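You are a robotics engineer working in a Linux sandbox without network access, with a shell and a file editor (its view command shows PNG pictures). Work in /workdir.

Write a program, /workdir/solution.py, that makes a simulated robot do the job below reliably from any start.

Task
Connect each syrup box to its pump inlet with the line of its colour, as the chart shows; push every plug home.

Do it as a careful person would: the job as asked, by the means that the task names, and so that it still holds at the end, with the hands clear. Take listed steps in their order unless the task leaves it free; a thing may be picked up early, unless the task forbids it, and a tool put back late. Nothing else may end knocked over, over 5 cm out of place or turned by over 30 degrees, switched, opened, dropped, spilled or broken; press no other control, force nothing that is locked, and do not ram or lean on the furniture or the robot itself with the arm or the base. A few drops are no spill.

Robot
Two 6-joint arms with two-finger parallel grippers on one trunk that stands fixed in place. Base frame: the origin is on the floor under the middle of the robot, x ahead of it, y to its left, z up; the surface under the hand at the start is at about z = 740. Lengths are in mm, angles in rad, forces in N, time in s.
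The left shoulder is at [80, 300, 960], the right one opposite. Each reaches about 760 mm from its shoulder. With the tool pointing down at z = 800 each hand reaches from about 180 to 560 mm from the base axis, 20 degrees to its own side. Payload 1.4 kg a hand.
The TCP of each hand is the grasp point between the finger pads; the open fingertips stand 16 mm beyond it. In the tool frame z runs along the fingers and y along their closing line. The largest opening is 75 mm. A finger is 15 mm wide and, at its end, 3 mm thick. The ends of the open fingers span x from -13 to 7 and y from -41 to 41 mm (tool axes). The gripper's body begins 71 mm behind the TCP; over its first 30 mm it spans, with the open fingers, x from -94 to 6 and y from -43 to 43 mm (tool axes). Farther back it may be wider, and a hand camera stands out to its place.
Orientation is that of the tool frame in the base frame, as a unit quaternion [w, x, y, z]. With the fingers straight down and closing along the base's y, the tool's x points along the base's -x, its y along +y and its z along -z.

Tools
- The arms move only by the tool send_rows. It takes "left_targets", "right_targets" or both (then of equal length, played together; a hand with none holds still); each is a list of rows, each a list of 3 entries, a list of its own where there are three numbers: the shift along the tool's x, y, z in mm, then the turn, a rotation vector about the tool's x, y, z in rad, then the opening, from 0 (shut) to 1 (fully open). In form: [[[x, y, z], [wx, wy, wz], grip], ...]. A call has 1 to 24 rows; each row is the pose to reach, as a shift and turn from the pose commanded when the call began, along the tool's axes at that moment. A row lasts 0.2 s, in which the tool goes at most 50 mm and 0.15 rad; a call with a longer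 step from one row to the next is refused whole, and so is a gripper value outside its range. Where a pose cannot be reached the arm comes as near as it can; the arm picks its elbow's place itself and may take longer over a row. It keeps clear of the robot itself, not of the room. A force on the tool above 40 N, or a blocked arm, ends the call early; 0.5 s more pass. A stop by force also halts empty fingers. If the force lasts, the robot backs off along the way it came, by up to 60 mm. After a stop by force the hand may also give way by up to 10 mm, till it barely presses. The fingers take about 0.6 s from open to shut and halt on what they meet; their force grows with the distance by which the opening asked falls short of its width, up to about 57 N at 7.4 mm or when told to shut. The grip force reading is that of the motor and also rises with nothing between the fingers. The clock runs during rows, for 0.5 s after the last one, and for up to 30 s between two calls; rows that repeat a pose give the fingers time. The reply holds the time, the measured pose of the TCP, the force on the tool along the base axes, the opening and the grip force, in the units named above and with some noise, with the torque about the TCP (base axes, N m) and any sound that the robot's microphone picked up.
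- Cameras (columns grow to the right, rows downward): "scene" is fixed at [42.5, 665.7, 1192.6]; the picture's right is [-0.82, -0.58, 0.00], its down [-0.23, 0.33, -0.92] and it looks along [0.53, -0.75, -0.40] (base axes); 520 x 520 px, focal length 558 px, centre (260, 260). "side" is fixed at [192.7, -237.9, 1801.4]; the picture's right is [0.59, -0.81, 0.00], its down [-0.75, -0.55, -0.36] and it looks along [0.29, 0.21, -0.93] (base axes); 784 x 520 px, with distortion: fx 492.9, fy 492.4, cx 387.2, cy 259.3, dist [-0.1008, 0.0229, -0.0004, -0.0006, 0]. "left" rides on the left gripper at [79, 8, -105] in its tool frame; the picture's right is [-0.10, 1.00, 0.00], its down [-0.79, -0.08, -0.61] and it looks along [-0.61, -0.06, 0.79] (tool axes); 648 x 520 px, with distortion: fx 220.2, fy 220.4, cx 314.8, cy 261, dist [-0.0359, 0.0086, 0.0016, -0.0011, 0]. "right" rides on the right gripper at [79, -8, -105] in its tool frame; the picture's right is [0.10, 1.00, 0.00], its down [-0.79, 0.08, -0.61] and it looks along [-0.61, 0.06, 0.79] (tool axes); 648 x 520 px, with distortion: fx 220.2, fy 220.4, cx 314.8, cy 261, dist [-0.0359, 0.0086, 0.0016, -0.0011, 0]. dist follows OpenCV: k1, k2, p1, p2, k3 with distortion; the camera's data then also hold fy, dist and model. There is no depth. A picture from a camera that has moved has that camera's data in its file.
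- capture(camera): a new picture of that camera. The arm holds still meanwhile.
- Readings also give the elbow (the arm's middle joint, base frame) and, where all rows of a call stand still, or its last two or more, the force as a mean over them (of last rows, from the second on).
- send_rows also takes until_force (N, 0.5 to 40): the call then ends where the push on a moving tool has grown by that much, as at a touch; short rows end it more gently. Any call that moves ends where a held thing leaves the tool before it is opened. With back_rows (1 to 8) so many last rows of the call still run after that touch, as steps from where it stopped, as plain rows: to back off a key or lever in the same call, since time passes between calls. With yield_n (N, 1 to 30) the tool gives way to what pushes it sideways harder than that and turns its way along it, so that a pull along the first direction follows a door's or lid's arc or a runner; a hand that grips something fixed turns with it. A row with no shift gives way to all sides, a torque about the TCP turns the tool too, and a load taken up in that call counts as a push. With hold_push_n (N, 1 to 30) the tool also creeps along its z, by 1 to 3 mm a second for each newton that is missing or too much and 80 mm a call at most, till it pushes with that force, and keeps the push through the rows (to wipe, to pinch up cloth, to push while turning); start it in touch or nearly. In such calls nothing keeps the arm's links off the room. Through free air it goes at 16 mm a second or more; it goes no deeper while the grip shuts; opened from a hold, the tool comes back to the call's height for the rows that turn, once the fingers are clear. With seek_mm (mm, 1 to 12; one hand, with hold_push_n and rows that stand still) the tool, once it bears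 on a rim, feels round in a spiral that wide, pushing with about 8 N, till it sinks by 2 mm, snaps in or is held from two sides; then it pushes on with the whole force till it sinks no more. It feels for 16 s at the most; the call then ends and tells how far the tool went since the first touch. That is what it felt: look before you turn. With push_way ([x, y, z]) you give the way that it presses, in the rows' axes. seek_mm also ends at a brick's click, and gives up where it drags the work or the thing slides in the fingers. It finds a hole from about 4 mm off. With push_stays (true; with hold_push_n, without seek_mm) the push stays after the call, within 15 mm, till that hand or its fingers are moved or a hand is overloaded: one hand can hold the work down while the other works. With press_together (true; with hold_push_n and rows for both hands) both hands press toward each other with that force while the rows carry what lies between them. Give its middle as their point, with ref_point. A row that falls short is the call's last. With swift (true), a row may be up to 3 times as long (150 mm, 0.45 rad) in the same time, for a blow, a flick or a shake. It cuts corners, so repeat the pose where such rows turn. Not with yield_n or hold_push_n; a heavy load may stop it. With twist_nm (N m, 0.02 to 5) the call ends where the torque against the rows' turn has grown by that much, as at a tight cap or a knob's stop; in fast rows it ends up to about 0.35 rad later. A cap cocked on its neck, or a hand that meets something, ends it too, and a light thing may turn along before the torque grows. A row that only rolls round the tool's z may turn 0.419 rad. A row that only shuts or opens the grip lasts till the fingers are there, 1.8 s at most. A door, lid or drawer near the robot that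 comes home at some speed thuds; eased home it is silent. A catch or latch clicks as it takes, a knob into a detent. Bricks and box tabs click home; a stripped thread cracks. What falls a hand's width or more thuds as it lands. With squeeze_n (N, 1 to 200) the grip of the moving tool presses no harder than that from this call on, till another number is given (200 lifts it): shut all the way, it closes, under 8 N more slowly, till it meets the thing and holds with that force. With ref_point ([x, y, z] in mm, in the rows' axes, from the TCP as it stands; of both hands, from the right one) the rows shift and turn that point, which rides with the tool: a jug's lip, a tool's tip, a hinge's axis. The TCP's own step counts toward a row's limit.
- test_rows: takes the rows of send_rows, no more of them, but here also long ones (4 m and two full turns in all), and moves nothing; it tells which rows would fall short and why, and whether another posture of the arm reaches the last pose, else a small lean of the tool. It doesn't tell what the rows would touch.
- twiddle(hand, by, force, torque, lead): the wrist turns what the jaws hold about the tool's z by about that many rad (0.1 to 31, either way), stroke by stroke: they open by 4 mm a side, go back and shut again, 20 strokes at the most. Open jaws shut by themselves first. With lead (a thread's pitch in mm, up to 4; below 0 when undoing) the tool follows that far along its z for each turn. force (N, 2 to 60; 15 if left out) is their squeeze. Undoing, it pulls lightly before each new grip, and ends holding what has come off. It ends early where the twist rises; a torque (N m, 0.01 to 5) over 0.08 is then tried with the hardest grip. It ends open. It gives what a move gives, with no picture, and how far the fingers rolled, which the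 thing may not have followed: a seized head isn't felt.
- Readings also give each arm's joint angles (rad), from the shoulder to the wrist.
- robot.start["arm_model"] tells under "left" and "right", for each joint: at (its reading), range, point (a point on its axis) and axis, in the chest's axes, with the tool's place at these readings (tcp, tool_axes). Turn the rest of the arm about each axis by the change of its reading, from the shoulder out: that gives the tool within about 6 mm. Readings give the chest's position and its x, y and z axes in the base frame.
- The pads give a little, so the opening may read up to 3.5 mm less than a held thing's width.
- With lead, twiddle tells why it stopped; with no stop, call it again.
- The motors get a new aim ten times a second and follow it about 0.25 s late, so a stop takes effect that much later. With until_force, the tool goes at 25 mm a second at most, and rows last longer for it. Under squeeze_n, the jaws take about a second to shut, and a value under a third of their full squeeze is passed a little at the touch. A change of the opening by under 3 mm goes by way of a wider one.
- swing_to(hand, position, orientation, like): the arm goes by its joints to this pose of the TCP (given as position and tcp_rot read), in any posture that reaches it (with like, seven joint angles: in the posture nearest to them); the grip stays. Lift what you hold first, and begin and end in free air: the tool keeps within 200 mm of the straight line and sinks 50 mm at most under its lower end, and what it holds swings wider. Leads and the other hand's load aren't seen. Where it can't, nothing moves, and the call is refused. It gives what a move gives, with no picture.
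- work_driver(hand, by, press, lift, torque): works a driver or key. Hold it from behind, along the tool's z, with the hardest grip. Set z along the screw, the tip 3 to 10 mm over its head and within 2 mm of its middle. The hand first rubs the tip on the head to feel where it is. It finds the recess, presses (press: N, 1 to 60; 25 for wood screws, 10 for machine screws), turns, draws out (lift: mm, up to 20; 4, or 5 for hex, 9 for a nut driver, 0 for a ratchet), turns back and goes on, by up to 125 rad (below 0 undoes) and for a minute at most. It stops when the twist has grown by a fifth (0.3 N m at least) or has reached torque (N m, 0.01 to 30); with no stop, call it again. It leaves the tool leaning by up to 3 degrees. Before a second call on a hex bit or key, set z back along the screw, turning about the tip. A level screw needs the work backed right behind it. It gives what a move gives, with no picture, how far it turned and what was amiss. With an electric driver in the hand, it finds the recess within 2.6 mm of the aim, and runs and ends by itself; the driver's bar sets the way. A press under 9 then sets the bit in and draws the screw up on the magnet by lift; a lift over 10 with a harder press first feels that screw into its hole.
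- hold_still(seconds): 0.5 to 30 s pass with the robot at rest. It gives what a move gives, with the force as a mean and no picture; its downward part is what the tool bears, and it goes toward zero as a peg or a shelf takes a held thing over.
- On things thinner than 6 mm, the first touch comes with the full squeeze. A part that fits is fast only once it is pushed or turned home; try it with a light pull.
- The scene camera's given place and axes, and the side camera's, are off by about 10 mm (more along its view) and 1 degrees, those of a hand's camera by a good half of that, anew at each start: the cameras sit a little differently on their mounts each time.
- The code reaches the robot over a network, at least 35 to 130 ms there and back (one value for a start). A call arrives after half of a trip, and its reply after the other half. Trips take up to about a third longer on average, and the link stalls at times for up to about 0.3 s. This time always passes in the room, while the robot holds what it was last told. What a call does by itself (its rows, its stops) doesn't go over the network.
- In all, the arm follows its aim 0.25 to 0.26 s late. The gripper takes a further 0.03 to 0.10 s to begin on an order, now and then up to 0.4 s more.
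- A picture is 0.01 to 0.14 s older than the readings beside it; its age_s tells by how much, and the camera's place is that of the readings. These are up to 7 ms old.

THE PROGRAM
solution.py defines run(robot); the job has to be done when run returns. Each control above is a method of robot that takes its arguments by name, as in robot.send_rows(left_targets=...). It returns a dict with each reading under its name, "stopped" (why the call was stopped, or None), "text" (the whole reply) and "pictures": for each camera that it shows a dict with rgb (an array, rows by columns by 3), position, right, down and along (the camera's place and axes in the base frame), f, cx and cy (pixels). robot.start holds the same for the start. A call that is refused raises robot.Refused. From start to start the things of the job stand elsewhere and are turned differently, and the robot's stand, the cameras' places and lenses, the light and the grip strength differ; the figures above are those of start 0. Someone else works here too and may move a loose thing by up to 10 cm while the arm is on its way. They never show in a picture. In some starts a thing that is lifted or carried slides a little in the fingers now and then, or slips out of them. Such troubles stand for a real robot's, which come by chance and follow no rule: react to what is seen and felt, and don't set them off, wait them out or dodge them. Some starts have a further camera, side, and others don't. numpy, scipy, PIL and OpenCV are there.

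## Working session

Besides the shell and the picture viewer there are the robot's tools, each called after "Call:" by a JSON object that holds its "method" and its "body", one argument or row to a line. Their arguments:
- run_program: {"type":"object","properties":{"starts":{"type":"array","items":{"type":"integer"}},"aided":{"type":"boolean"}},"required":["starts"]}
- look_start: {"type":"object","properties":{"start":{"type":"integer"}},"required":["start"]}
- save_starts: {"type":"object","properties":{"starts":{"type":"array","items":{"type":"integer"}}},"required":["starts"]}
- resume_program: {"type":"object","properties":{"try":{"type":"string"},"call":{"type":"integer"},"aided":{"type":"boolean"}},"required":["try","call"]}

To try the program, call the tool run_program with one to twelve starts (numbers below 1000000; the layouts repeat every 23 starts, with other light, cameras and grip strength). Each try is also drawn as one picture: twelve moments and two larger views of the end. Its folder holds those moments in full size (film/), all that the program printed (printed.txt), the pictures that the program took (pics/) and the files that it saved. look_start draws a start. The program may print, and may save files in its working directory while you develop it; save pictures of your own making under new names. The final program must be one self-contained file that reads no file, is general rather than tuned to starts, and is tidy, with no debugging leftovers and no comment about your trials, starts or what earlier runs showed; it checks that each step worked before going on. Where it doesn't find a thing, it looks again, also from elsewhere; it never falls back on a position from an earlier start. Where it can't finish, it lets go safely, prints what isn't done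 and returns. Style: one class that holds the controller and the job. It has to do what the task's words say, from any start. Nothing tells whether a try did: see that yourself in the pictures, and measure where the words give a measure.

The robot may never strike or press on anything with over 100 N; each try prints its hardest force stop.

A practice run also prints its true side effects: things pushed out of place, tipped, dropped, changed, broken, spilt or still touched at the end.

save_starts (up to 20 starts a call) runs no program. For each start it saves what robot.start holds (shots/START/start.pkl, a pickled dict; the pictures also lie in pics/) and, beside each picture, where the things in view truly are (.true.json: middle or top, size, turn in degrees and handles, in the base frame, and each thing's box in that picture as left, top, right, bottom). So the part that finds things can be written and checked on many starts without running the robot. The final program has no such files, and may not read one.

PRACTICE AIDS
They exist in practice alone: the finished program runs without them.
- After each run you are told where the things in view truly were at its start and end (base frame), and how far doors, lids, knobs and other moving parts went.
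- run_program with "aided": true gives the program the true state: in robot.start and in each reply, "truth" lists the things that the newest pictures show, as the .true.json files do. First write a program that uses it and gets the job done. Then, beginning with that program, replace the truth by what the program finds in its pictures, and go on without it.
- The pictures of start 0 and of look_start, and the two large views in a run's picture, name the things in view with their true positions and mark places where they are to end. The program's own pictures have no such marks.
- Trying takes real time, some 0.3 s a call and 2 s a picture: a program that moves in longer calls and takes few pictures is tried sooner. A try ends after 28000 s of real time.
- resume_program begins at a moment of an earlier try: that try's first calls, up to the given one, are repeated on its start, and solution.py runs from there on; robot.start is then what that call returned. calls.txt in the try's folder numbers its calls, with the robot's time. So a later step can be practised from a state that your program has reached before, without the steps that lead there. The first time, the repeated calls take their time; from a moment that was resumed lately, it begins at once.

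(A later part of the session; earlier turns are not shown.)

Call:
{"method": "run_program", "body": {
  "starts": [9200,9201,9202,9203,9205,9207,9211,9214,9215,9218,9219,9222]
}}

```text
start 9200: the program ran to its end; ended at 608 s after 414 calls; force stops 0; side effects: none; picture: runs/040_start9200/film.png
truly, at the start (base frame, mm): red line middle [415.0, -178.0, 744.0]; red plug middle [417.0, 124.0, 749.0], turned 179.0 degrees; red plug middle [415.0, -480.0, 749.0], turned 0.0 degrees; yellow line middle [448.0, -157.0, 747.0]; yellow plug middle [480.0, 135.0, 749.0], turned -13.0 degrees; yellow plug middle [472.0, -451.0, 749.0], turned -180.0 degrees; blue line middle [329.0, -71.0, 744.0]; blue plug middle [328.0, 231.0, 749.0], turned 8.0 degrees; blue plug middle [330.0, -373.0, 749.0], turned 3.0 degrees; orange line middle [494.0, -58.0, 744.0]; orange plug middle [497.0, 243.0, 749.0], turned 2.0 degrees; orange plug middle [463.0, -357.0, 749.0], turned -26.0 degrees; green line middle [480.0, -22.0, 745.0]; green plug middle [445.0, 275.0, 749.0], turned -1.0 degrees; green plug middle [512.0, -319.0, 749.0], turned -174.0 degrees; cola syrup box middle [600.0, 290.0, 807.0], turned -90.0 degrees
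truly, at the end (base frame, mm): red line middle [430.0, 68.0, 759.0]; red plug middle [533.0, 289.0, 785.0], turned -89.0 degrees; red plug middle [533.0, -38.0, 785.0], turned 93.0 degrees; yellow line middle [459.0, -54.0, 764.0]; yellow plug middle [533.0, 159.0, 785.0], turned 90.0 degrees; yellow plug middle [533.0, -84.0, 785.0], turned -90.0 degrees; blue line middle [413.0, -143.0, 762.0]; blue plug middle [533.0, 54.0, 785.0], turned -88.0 degrees; blue plug middle [533.0, -235.0, 785.0], turned -91.0 degrees; orange line middle [435.0, -129.0, 765.0]; orange plug middle [533.0, 8.0, 785.0], turned -90.0 degrees; orange plug middle [533.0, -360.0, 785.0], turned -90.0 degrees; green line middle [464.0, -247.0, 761.0]; green plug middle [533.0, -129.0, 785.0], turned 89.0 degrees; green plug middle [533.0, -485.0, 785.0], turned -91.0 degrees; cola syrup box middle [621.0, 289.0, 807.0], turned -90.0 degrees
Every plug snapped home.

start 9201: the program ran to its end; ended at 631 s after 425 calls; force stops 0; side effects: none; picture: runs/040_start9201/film.png
truly, at the start (base frame, mm): red line middle [416.0, 26.0, 744.0]; red plug middle [420.0, 324.0, 749.0], turned 165.0 degrees; red plug middle [383.0, -270.0, 749.0], turned -17.0 degrees; yellow line middle [496.0, 115.0, 744.0]; yellow plug middle [492.0, 418.0, 749.0], turned 1.0 degrees; yellow plug middle [498.0, -186.0, 749.0], turned -180.0 degrees; blue line middle [331.0, 138.0, 744.0]; blue plug middle [324.0, 440.0, 749.0], turned 9.0 degrees; blue plug middle [338.0, -164.0, 749.0], turned 4.0 degrees; orange line middle [433.0, 233.0, 744.0]; orange plug middle [417.0, 535.0, 749.0], turned 3.0 degrees; orange plug middle [446.0, -69.0, 749.0], turned -178.0 degrees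; green line middle [421.0, 135.0, 747.0]; green plug middle [398.0, 429.0, 749.0], turned 170.0 degrees; green plug middle [528.0, -144.0, 749.0], turned 18.0 degrees; ginger syrup box middle [617.0, -295.0, 807.0], turned -91.0 degrees
truly, at the end (base frame, mm): red line middle [453.0, 251.0, 764.0]; red plug middle [533.0, 484.0, 785.0], turned -88.0 degrees; red plug middle [533.0, 162.0, 785.0], turned 88.0 degrees; yellow line middle [467.0, 164.0, 757.0]; yellow plug middle [533.0, 360.0, 785.0], turned -90.0 degrees; yellow plug middle [533.0, 116.0, 785.0], turned 93.0 degrees; blue line middle [427.0, 60.0, 767.0]; blue plug middle [532.0, 254.0, 785.0], turned -82.0 degrees; blue plug middle [533.0, -35.0, 785.0], turned -90.0 degrees; orange line middle [442.0, 68.0, 761.0]; orange plug middle [533.0, 208.0, 785.0], turned -92.0 degrees; orange plug middle [533.0, -160.0, 785.0], turned -90.0 degrees; green line middle [436.0, -86.0, 768.0]; green plug middle [533.0, 71.0, 785.0], turned -92.0 degrees; green plug middle [532.0, -293.0, 785.0], turned 88.0 degrees; lemon syrup box middle [621.0, 360.0, 807.0], turned -90.0 degrees
Every plug snapped home.

start 9202: the program ran to its end; ended at 655 s after 428 calls; force stops 0; side effects: none; picture: runs/040_start9202/film.png
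truly, at the start (base frame, mm): red line middle [415.0, -122.0, 746.0]; red plug middle [417.0, 175.0, 749.0], turned -163.0 degrees; red plug middle [395.0, -420.0, 749.0], turned -1.0 degrees; yellow line middle [503.0, -36.0, 744.0]; yellow plug middle [497.0, 266.0, 749.0], turned 1.0 degrees; yellow plug middle [508.0, -338.0, 749.0], turned -180.0 degrees; blue line middle [335.0, -65.0, 744.0]; blue plug middle [336.0, 237.0, 749.0], turned 7.0 degrees; blue plug middle [335.0, -367.0, 749.0], turned 2.0 degrees; orange line middle [443.0, 65.0, 744.0]; orange plug middle [447.0, 368.0, 749.0], turned -1.0 degrees; orange plug middle [435.0, -236.0, 749.0], turned 171.0 degrees; green line middle [408.0, -94.0, 744.0]; green plug middle [372.0, 204.0, 749.0], turned 1.0 degrees; green plug middle [441.0, -391.0, 749.0], turned 7.0 degrees; tonic syrup box middle [620.0, -185.0, 807.0], turned -90.0 degrees
truly, at the end (base frame, mm): red line middle [426.0, 116.0, 762.0]; red plug middle [529.0, 337.0, 785.0], turned 95.0 degrees; red plug middle [533.0, 12.0, 785.0], turned 90.0 degrees; yellow line middle [401.0, 43.0, 763.0]; yellow plug middle [533.0, 210.0, 785.0], turned -89.0 degrees; yellow plug middle [533.0, -34.0, 785.0], turned 92.0 degrees; blue line middle [389.0, -37.0, 758.0]; blue plug middle [533.0, 104.0, 785.0], turned -86.0 degrees; blue plug middle [533.0, -185.0, 785.0], turned -90.0 degrees; orange line middle [432.0, -82.0, 760.0]; orange plug middle [533.0, 58.0, 785.0], turned 89.0 degrees; orange plug middle [533.0, -310.0, 785.0], turned -90.0 degrees; green line middle [428.0, -204.0, 766.0]; green plug middle [533.0, -79.0, 785.0], turned -89.0 degrees; green plug middle [527.0, -434.0, 785.0], turned -97.0 degrees; cola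 syrup box middle [617.0, 344.0, 807.0], turned -86.0 degrees
Every plug snapped home.

start 9203: the program ran to its end; ended at 918 s after 594 calls; force stops 1, the hardest at 40 N; side effects: none; picture: runs/040_start9203/film.png
truly, at the start (base frame, mm): red line middle [420.0, -184.0, 744.0]; red plug middle [411.0, 118.0, 749.0], turned -178.0 degrees; red plug middle [432.0, -485.0, 749.0], turned 3.0 degrees; yellow line middle [500.0, -112.0, 744.0]; yellow plug middle [497.0, 190.0, 749.0], turned 1.0 degrees; yellow plug middle [502.0, -414.0, 749.0], turned 180.0 degrees; blue line middle [363.0, -218.0, 744.0]; blue plug middle [356.0, 84.0, 749.0], turned -179.0 degrees; blue plug middle [377.0, -520.0, 749.0], turned 4.0 degrees; orange line middle [450.0, -88.0, 744.0]; orange plug middle [451.0, 214.0, 749.0], turned 0.0 degrees; orange plug middle [447.0, -390.0, 749.0], turned 179.0 degrees; green line middle [414.0, -59.0, 746.0]; green plug middle [397.0, 236.0, 749.0], turned 178.0 degrees; green plug middle [527.0, -329.0, 749.0], turned 29.0 degrees; cola syrup box middle [576.0, 297.0, 807.0], turned -85.0 degrees
truly, at the end (base frame, mm): red line middle [432.0, 69.0, 760.0]; red plug middle [520.0, 292.0, 785.0], turned 97.0 degrees; red plug middle [533.0, -38.0, 785.0], turned 90.0 degrees; yellow line middle [478.0, -12.0, 757.0]; yellow plug middle [533.0, 160.0, 785.0], turned 89.0 degrees; yellow plug middle [533.0, -84.0, 785.0], turned 174.0 degrees; blue line middle [414.0, -141.0, 762.0]; blue plug middle [533.0, 54.0, 785.0], turned 82.0 degrees; blue plug middle [532.0, -235.0, 785.0], turned -84.0 degrees; orange line middle [414.0, -189.0, 756.0]; orange plug middle [533.0, 8.0, 785.0], turned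 -88.0 degrees; orange plug middle [532.0, -360.0, 785.0], turned -93.0 degrees; green line middle [459.0, -245.0, 772.0]; green plug middle [533.0, -130.0, 785.0], turned 91.0 degrees; green plug middle [527.0, -489.0, 785.0], turned 81.0 degrees; cola syrup box middle [608.0, 301.0, 807.0], turned -85.0 degrees
Every plug snapped home.

start 9205: the program ran to its end; ended at 702 s after 453 calls; force stops 0; side effects: none; picture: runs/040_start9205/film.png
truly, at the start (base frame, mm): red line middle [395.0, -163.0, 744.0]; red plug middle [366.0, 138.0, 749.0], turned -175.0 degrees; red plug middle [426.0, -463.0, 749.0], turned 6.0 degrees; yellow line middle [443.0, -70.0, 744.0]; yellow plug middle [438.0, 232.0, 749.0], turned 1.0 degrees; yellow plug middle [446.0, -372.0, 749.0], turned -180.0 degrees; blue line middle [283.0, -40.0, 744.0]; blue plug middle [280.0, 262.0, 749.0], turned 8.0 degrees; blue plug middle [287.0, -342.0, 749.0], turned 3.0 degrees; orange line middle [408.0, 7.0, 744.0]; orange plug middle [399.0, 309.0, 749.0], turned 2.0 degrees; orange plug middle [413.0, -295.0, 749.0], turned -179.0 degrees; green line middle [333.0, 9.0, 744.0]; green plug middle [331.0, 311.0, 749.0], turned -180.0 degrees; green plug middle [337.0, -293.0, 749.0], turned 1.0 degrees; tonic syrup box middle [570.0, -185.0, 807.0], turned -90.0 degrees
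truly, at the end (base frame, mm): red line middle [345.0, 160.0, 760.0]; red plug middle [479.0, 341.0, 785.0], turned 91.0 degrees; red plug middle [483.0, 12.0, 785.0], turned 92.0 degrees; yellow line middle [414.0, 23.0, 760.0]; yellow plug middle [483.0, 210.0, 785.0], turned 91.0 degrees; yellow plug middle [483.0, -34.0, 785.0], turned -90.0 degrees; blue line middle [340.0, -53.0, 759.0]; blue plug middle [483.0, 104.0, 785.0], turned -86.0 degrees; blue plug middle [483.0, -185.0, 785.0], turned 178.0 degrees; orange line middle [365.0, -99.0, 759.0]; orange plug middle [483.0, 58.0, 785.0], turned -90.0 degrees; orange plug middle [483.0, -310.0, 785.0], turned -90.0 degrees; green line middle [351.0, -249.0, 760.0]; green plug middle [483.0, -80.0, 785.0], turned 88.0 degrees; green plug middle [483.0, -435.0, 785.0], turned -90.0 degrees; cola syrup box middle [567.0, 343.0, 807.0], turned -89.0 degrees
Every plug snapped home.

start 9207: the program ran to its end; ended at 589 s after 389 calls; force stops 0; side effects: none; picture: runs/040_start9207/film.png
truly, at the start (base frame, mm): red line middle [367.0, 85.0, 744.0]; red plug middle [368.0, 387.0, 749.0], turned 179.0 degrees; red plug middle [368.0, -217.0, 749.0], turned 1.0 degrees; yellow line middle [450.0, 209.0, 744.0]; yellow plug middle [465.0, 511.0, 749.0], turned -2.0 degrees; yellow plug middle [434.0, -92.0, 749.0], turned 177.0 degrees; blue line middle [293.0, 26.0, 744.0]; blue plug middle [274.0, 328.0, 749.0], turned 9.0 degrees; blue plug middle [313.0, -275.0, 749.0], turned 5.0 degrees; orange line middle [407.0, 110.0, 744.0]; orange plug middle [403.0, 412.0, 749.0], turned 1.0 degrees; orange plug middle [407.0, -192.0, 749.0], turned 180.0 degrees; green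 line middle [304.0, 147.0, 744.0]; green plug middle [288.0, 449.0, 749.0], turned -177.0 degrees; green plug middle [321.0, -155.0, 749.0], turned 4.0 degrees; ginger syrup box middle [561.0, -299.0, 807.0], turned -100.0 degrees
truly, at the end (base frame, mm): red line middle [376.0, 267.0, 765.0]; red plug middle [483.0, 485.0, 785.0], turned -90.0 degrees; red plug middle [483.0, 162.0, 785.0], turned 90.0 degrees; yellow line middle [399.0, 217.0, 758.0]; yellow plug middle [483.0, 360.0, 785.0], turned -90.0 degrees; yellow plug middle [483.0, 116.0, 785.0], turned -91.0 degrees; blue line middle [341.0, 91.0, 761.0]; blue plug middle [483.0, 254.0, 785.0], turned -83.0 degrees; blue plug middle [483.0, -35.0, 785.0], turned -90.0 degrees; orange line middle [361.0, 45.0, 758.0]; orange plug middle [483.0, 209.0, 785.0], turned 84.0 degrees; orange plug middle [483.0, -160.0, 785.0], turned -98.0 degrees; green line middle [378.0, -50.0, 771.0]; green plug middle [483.0, 71.0, 785.0], turned 89.0 degrees; green plug middle [476.0, -285.0, 785.0], turned -97.0 degrees; ginger syrup box middle [563.0, -299.0, 807.0], turned -100.0 degrees
Every plug snapped home.

start 9211: the program ran to its end; ended at 761 s after 551 calls; force stops 0; side effects: none; picture: runs/040_start9211/film.png
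truly, at the start (base frame, mm): red line middle [367.0, -65.0, 744.0]; red plug middle [368.0, 237.0, 749.0], turned 179.0 degrees; red plug middle [368.0, -367.0, 749.0], turned 1.0 degrees; yellow line middle [425.0, -110.0, 744.0]; yellow plug middle [420.0, 193.0, 749.0], turned 1.0 degrees; yellow plug middle [429.0, -411.0, 749.0], turned -180.0 degrees; blue line middle [271.0, -15.0, 744.0]; blue plug middle [271.0, 287.0, 749.0], turned 8.0 degrees; blue plug middle [272.0, -317.0, 749.0], turned 3.0 degrees; orange line middle [398.0, 24.0, 744.0]; orange plug middle [389.0, 326.0, 749.0], turned 2.0 degrees; orange plug middle [404.0, -278.0, 749.0], turned -179.0 degrees; green line middle [312.0, -4.0, 744.0]; green plug middle [310.0, 298.0, 749.0], turned 180.0 degrees; green plug middle [314.0, -306.0, 749.0], turned 1.0 degrees; tonic syrup box middle [570.0, -185.0, 807.0], turned -90.0 degrees
truly, at the end (base frame, mm): red line middle [350.0, 144.0, 760.0]; red plug middle [478.0, 338.0, 785.0], turned -86.0 degrees; red plug middle [483.0, 12.0, 785.0], turned 91.0 degrees; yellow line middle [363.0, 36.0, 758.0]; yellow plug middle [483.0, 210.0, 785.0], turned 90.0 degrees; yellow plug middle [483.0, -34.0, 785.0], turned -150.0 degrees; blue line middle [340.0, -54.0, 759.0]; blue plug middle [483.0, 104.0, 785.0], turned -40.0 degrees; blue plug middle [483.0, -185.0, 785.0], turned -105.0 degrees; orange line middle [361.0, -103.0, 758.0]; orange plug middle [483.0, 58.0, 785.0], turned -89.0 degrees; orange plug middle [483.0, -310.0, 785.0], turned -88.0 degrees; green line middle [351.0, -254.0, 761.0]; green plug middle [483.0, -80.0, 785.0], turned 90.0 degrees; green plug middle [483.0, -435.0, 785.0], turned 90.0 degrees; mango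 syrup box middle [571.0, -310.0, 807.0], turned -90.0 degrees
Every plug snapped home.

start 9214: the program ran to its end; ended at 704 s after 454 calls; force stops 0; side effects: none; picture: runs/040_start9214/film.png
truly, at the start (base frame, mm): red line middle [443.0, -119.0, 746.0]; red plug middle [430.0, 177.0, 749.0], turned -166.0 degrees; red plug middle [416.0, -415.0, 749.0], turned 179.0 degrees; yellow line middle [503.0, -130.0, 744.0]; yellow plug middle [501.0, 173.0, 749.0], turned 1.0 degrees; yellow plug middle [503.0, -432.0, 749.0], turned 180.0 degrees; blue line middle [340.0, -96.0, 744.0]; blue plug middle [343.0, 206.0, 749.0], turned 7.0 degrees; blue plug middle [337.0, -398.0, 749.0], turned 2.0 degrees; orange line middle [471.0, 2.0, 750.0]; orange plug middle [393.0, 282.0, 749.0], turned 9.0 degrees; orange plug middle [447.0, -281.0, 749.0], turned 157.0 degrees; green line middle [474.0, -23.0, 747.0]; green plug middle [452.0, 267.0, 749.0], turned -164.0 degrees; green plug middle [379.0, -294.0, 749.0], turned -32.0 degrees; tonic syrup box middle [620.0, -235.0, 807.0], turned -90.0 degrees
truly, at the end (base frame, mm): red line middle [448.0, 55.0, 779.0]; red plug middle [533.0, 284.0, 785.0], turned -88.0 degrees; red plug middle [533.0, -38.0, 785.0], turned -92.0 degrees; yellow line middle [400.0, -3.0, 755.0]; yellow plug middle [533.0, 160.0, 785.0], turned 90.0 degrees; yellow plug middle [533.0, -84.0, 785.0], turned 90.0 degrees; blue line middle [443.0, -158.0, 765.0]; blue plug middle [533.0, 54.0, 785.0], turned -89.0 degrees; blue plug middle [532.0, -235.0, 785.0], turned -93.0 degrees; orange line middle [419.0, -197.0, 764.0]; orange plug middle [533.0, 8.0, 785.0], turned -90.0 degrees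; orange plug middle [533.0, -360.0, 785.0], turned -90.0 degrees; green line middle [415.0, -280.0, 760.0]; green plug middle [533.0, -130.0, 785.0], turned 90.0 degrees; green plug middle [532.0, -491.0, 785.0], turned 168.0 degrees; cola syrup box middle [621.0, 285.0, 807.0], turned -90.0 degrees
Every plug snapped home.

start 9215: the program ran to its end; ended at 781 s after 495 calls; force stops 0; side effects: none; picture: runs/040_start9215/film.png
truly, at the start (base frame, mm): red line middle [312.0, 140.0, 745.0]; red plug middle [303.0, 440.0, 749.0], turned 176.0 degrees; red plug middle [364.0, -156.0, 749.0], turned 7.0 degrees; yellow line middle [472.0, -41.0, 745.0]; yellow plug middle [468.0, 260.0, 749.0], turned 0.0 degrees; yellow plug middle [449.0, -340.0, 749.0], turned 171.0 degrees; blue line middle [354.0, 143.0, 744.0]; blue plug middle [395.0, 441.0, 749.0], turned -10.0 degrees; blue plug middle [294.0, -151.0, 749.0], turned 174.0 degrees; orange line middle [456.0, 95.0, 744.0]; orange plug middle [453.0, 397.0, 749.0], turned 180.0 degrees; orange plug middle [484.0, -205.0, 749.0], turned 4.0 degrees; green line middle [298.0, 45.0, 745.0]; green plug middle [278.0, 346.0, 749.0], turned 6.0 degrees; green plug middle [327.0, -255.0, 749.0], turned -178.0 degrees; syrup pump unit middle [570.0, 112.0, 800.0], turned -90.0 degrees
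truly, at the end (base frame, mm): red line middle [372.0, 222.0, 766.0]; red plug middle [483.0, 435.0, 785.0], turned 90.0 degrees; red plug middle [483.0, 112.0, 785.0], turned 90.0 degrees; yellow line middle [362.0, 129.0, 764.0]; yellow plug middle [483.0, 310.0, 785.0], turned -90.0 degrees; yellow plug middle [483.0, 66.0, 785.0], turned 90.0 degrees; blue line middle [339.0, 58.0, 760.0]; blue plug middle [483.0, 204.0, 785.0], turned -89.0 degrees; blue plug middle [483.0, -85.0, 785.0], turned -100.0 degrees; orange line middle [362.0, -1.0, 758.0]; orange plug middle [483.0, 158.0, 785.0], turned 89.0 degrees; orange plug middle [483.0, -210.0, 785.0], turned 90.0 degrees; green line middle [386.0, -107.0, 770.0]; green plug middle [483.0, 21.0, 785.0], turned -81.0 degrees; green plug middle [482.0, -341.0, 784.0], turned -168.0 degrees; ginger syrup box middle [571.0, -341.0, 807.0], turned -90.0 degrees
Every plug snapped home.

start 9218: the program ran to its end; ended at 819 s after 581 calls; force stops 2, the hardest at 40 N; side effects: none; picture: runs/040_start9218/film.png
truly, at the start (base frame, mm): red line middle [376.0, -122.0, 746.0]; red plug middle [357.0, 178.0, 750.0], turned -3.0 degrees; red plug middle [395.0, -423.0, 749.0], turned -178.0 degrees; yellow line middle [453.0, -104.0, 744.0]; yellow plug middle [460.0, 198.0, 749.0], turned -1.0 degrees; yellow plug middle [443.0, -406.0, 749.0], turned 178.0 degrees; blue line middle [286.0, -64.0, 744.0]; blue plug middle [293.0, 238.0, 749.0], turned 6.0 degrees; blue plug middle [280.0, -366.0, 749.0], turned 1.0 degrees; orange line middle [415.0, 49.0, 744.0]; orange plug middle [429.0, 351.0, 749.0], turned -4.0 degrees; orange plug middle [438.0, -249.0, 749.0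], turned -165.0 degrees; green line middle [360.0, -26.0, 745.0]; green plug middle [387.0, 274.0, 749.0], turned 173.0 degrees; green plug middle [341.0, -326.0, 749.0], turned -5.0 degrees; tonic syrup box middle [570.0, -185.0, 807.0], turned -90.0 degrees
truly, at the end (base frame, mm): red line middle [406.0, 99.0, 777.0]; red plug middle [481.0, 339.0, 785.0], turned -86.0 degrees; red plug middle [483.0, 12.0, 785.0], turned -92.0 degrees; yellow line middle [338.0, 71.0, 755.0]; yellow plug middle [483.0, 210.0, 785.0], turned -89.0 degrees; yellow plug middle [483.0, -34.0, 785.0], turned 94.0 degrees; blue line middle [366.0, -94.0, 765.0]; blue plug middle [483.0, 104.0, 785.0], turned -87.0 degrees; blue plug middle [483.0, -185.0, 785.0], turned -94.0 degrees; orange line middle [356.0, -123.0, 757.0]; orange plug middle [483.0, 58.0, 785.0], turned 63.0 degrees; orange plug middle [483.0, -310.0, 785.0], turned -91.0 degrees; green line middle [407.0, -190.0, 775.0]; green plug middle [483.0, -80.0, 785.0], turned 90.0 degrees; green plug middle [476.0, -444.0, 785.0], turned -102.0 degrees; mango syrup box middle [571.0, -310.0, 807.0], turned -90.0 degrees
Every plug snapped home.

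start 9219: the program ran to its end; ended at 678 s after 425 calls; force stops 0; side effects: none; picture: runs/040_start9219/film.png
truly, at the start (base frame, mm): red line middle [465.0, -194.0, 744.0]; red plug middle [420.0, 105.0, 749.0], turned -172.0 degrees; red plug middle [512.0, -492.0, 749.0], turned 9.0 degrees; yellow line middle [479.0, -64.0, 745.0]; yellow plug middle [486.0, 237.0, 749.0], turned -10.0 degrees; yellow plug middle [518.0, -363.0, 749.0], turned -166.0 degrees; blue line middle [345.0, -65.0, 744.0]; blue plug middle [345.0, 237.0, 749.0], turned 6.0 degrees; blue plug middle [345.0, -367.0, 749.0], turned 2.0 degrees; orange line middle [491.0, 10.0, 744.0]; orange plug middle [471.0, 310.0, 749.0], turned -5.0 degrees; orange plug middle [517.0, -290.0, 749.0], turned -177.0 degrees; green line middle [399.0, -48.0, 744.0]; green plug middle [408.0, 254.0, 749.0], turned 178.0 degrees; green plug middle [391.0, -350.0, 749.0], turned -1.0 degrees; tonic syrup box middle [620.0, -185.0, 807.0], turned -90.0 degrees
truly, at the end (base frame, mm): red line middle [435.0, 108.0, 773.0]; red plug middle [524.0, 342.0, 785.0], turned -84.0 degrees; red plug middle [533.0, 12.0, 785.0], turned 91.0 degrees; yellow line middle [458.0, 18.0, 760.0]; yellow plug middle [533.0, 213.0, 785.0], turned 91.0 degrees; yellow plug middle [533.0, -34.0, 785.0], turned 90.0 degrees; blue line middle [409.0, -27.0, 771.0]; blue plug middle [533.0, 104.0, 785.0], turned -87.0 degrees; blue plug middle [533.0, -185.0, 785.0], turned -90.0 degrees; orange line middle [462.0, -71.0, 766.0]; orange plug middle [533.0, 58.0, 785.0], turned 96.0 degrees; orange plug middle [533.0, -310.0, 785.0], turned 90.0 degrees; green line middle [439.0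, -200.0, 769.0]; green plug middle [533.0, -80.0, 785.0], turned -8.0 degrees; green plug middle [533.0, -435.0, 785.0], turned -91.0 degrees; mango syrup box middle [621.0, -310.0, 807.0], turned -90.0 degrees
Every plug snapped home.

start 9222: the program ran to its end; ended at 648 s after 412 calls; force stops 0; side effects: none; picture: runs/040_start9222/film.png
truly, at the start (base frame, mm): red line middle [367.0, 85.0, 744.0]; red plug middle [368.0, 387.0, 749.0], turned 179.0 degrees; red plug middle [368.0, -217.0, 749.0], turned 1.0 degrees; yellow line middle [455.0, 106.0, 744.0]; yellow plug middle [447.0, 409.0, 749.0], turned 2.0 degrees; yellow plug middle [461.0, -195.0, 749.0], turned -179.0 degrees; blue line middle [293.0, 120.0, 744.0]; blue plug middle [291.0, 422.0, 749.0], turned 8.0 degrees; blue plug middle [295.0, -182.0, 749.0], turned 3.0 degrees; orange line middle [406.0, 89.0, 744.0]; orange plug middle [404.0, 391.0, 749.0], turned 1.0 degrees; orange plug middle [406.0, -213.0, 749.0], turned 180.0 degrees; green line middle [332.0, 208.0, 744.0]; green plug middle [341.0, 510.0, 749.0], turned 178.0 degrees; green plug middle [323.0, -93.0, 749.0], turned -1.0 degrees; ginger syrup box middle [567.0, -295.0, 807.0], turned -91.0 degrees
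truly, at the end (base frame, mm): red line middle [382.0, 265.0, 765.0]; red plug middle [482.0, 491.0, 785.0], turned -90.0 degrees; red plug middle [483.0, 162.0, 785.0], turned 90.0 degrees; yellow line middle [367.0, 210.0, 757.0]; yellow plug middle [483.0, 360.0, 785.0], turned 90.0 degrees; yellow plug middle [483.0, 117.0, 785.0], turned 92.0 degrees; blue line middle [357.0, 137.0, 761.0]; blue plug middle [483.0, 254.0, 785.0], turned -84.0 degrees; blue plug middle [483.0, -35.0, 785.0], turned -94.0 degrees; orange line middle [369.0, 49.0, 757.0]; orange plug middle [483.0, 209.0, 785.0], turned -89.0 degrees; orange plug middle [483.0, -160.0, 785.0], turned -90.0 degrees; green line middle [384.0, -60.0, 770.0]; green plug middle [483.0, 71.0, 785.0], turned 89.0 degrees; green plug middle [482.0, -294.0, 785.0], turned -91.0 degrees; ginger syrup box middle [570.0, -295.0, 807.0], turned -91.0 degrees
Every plug snapped home.
```

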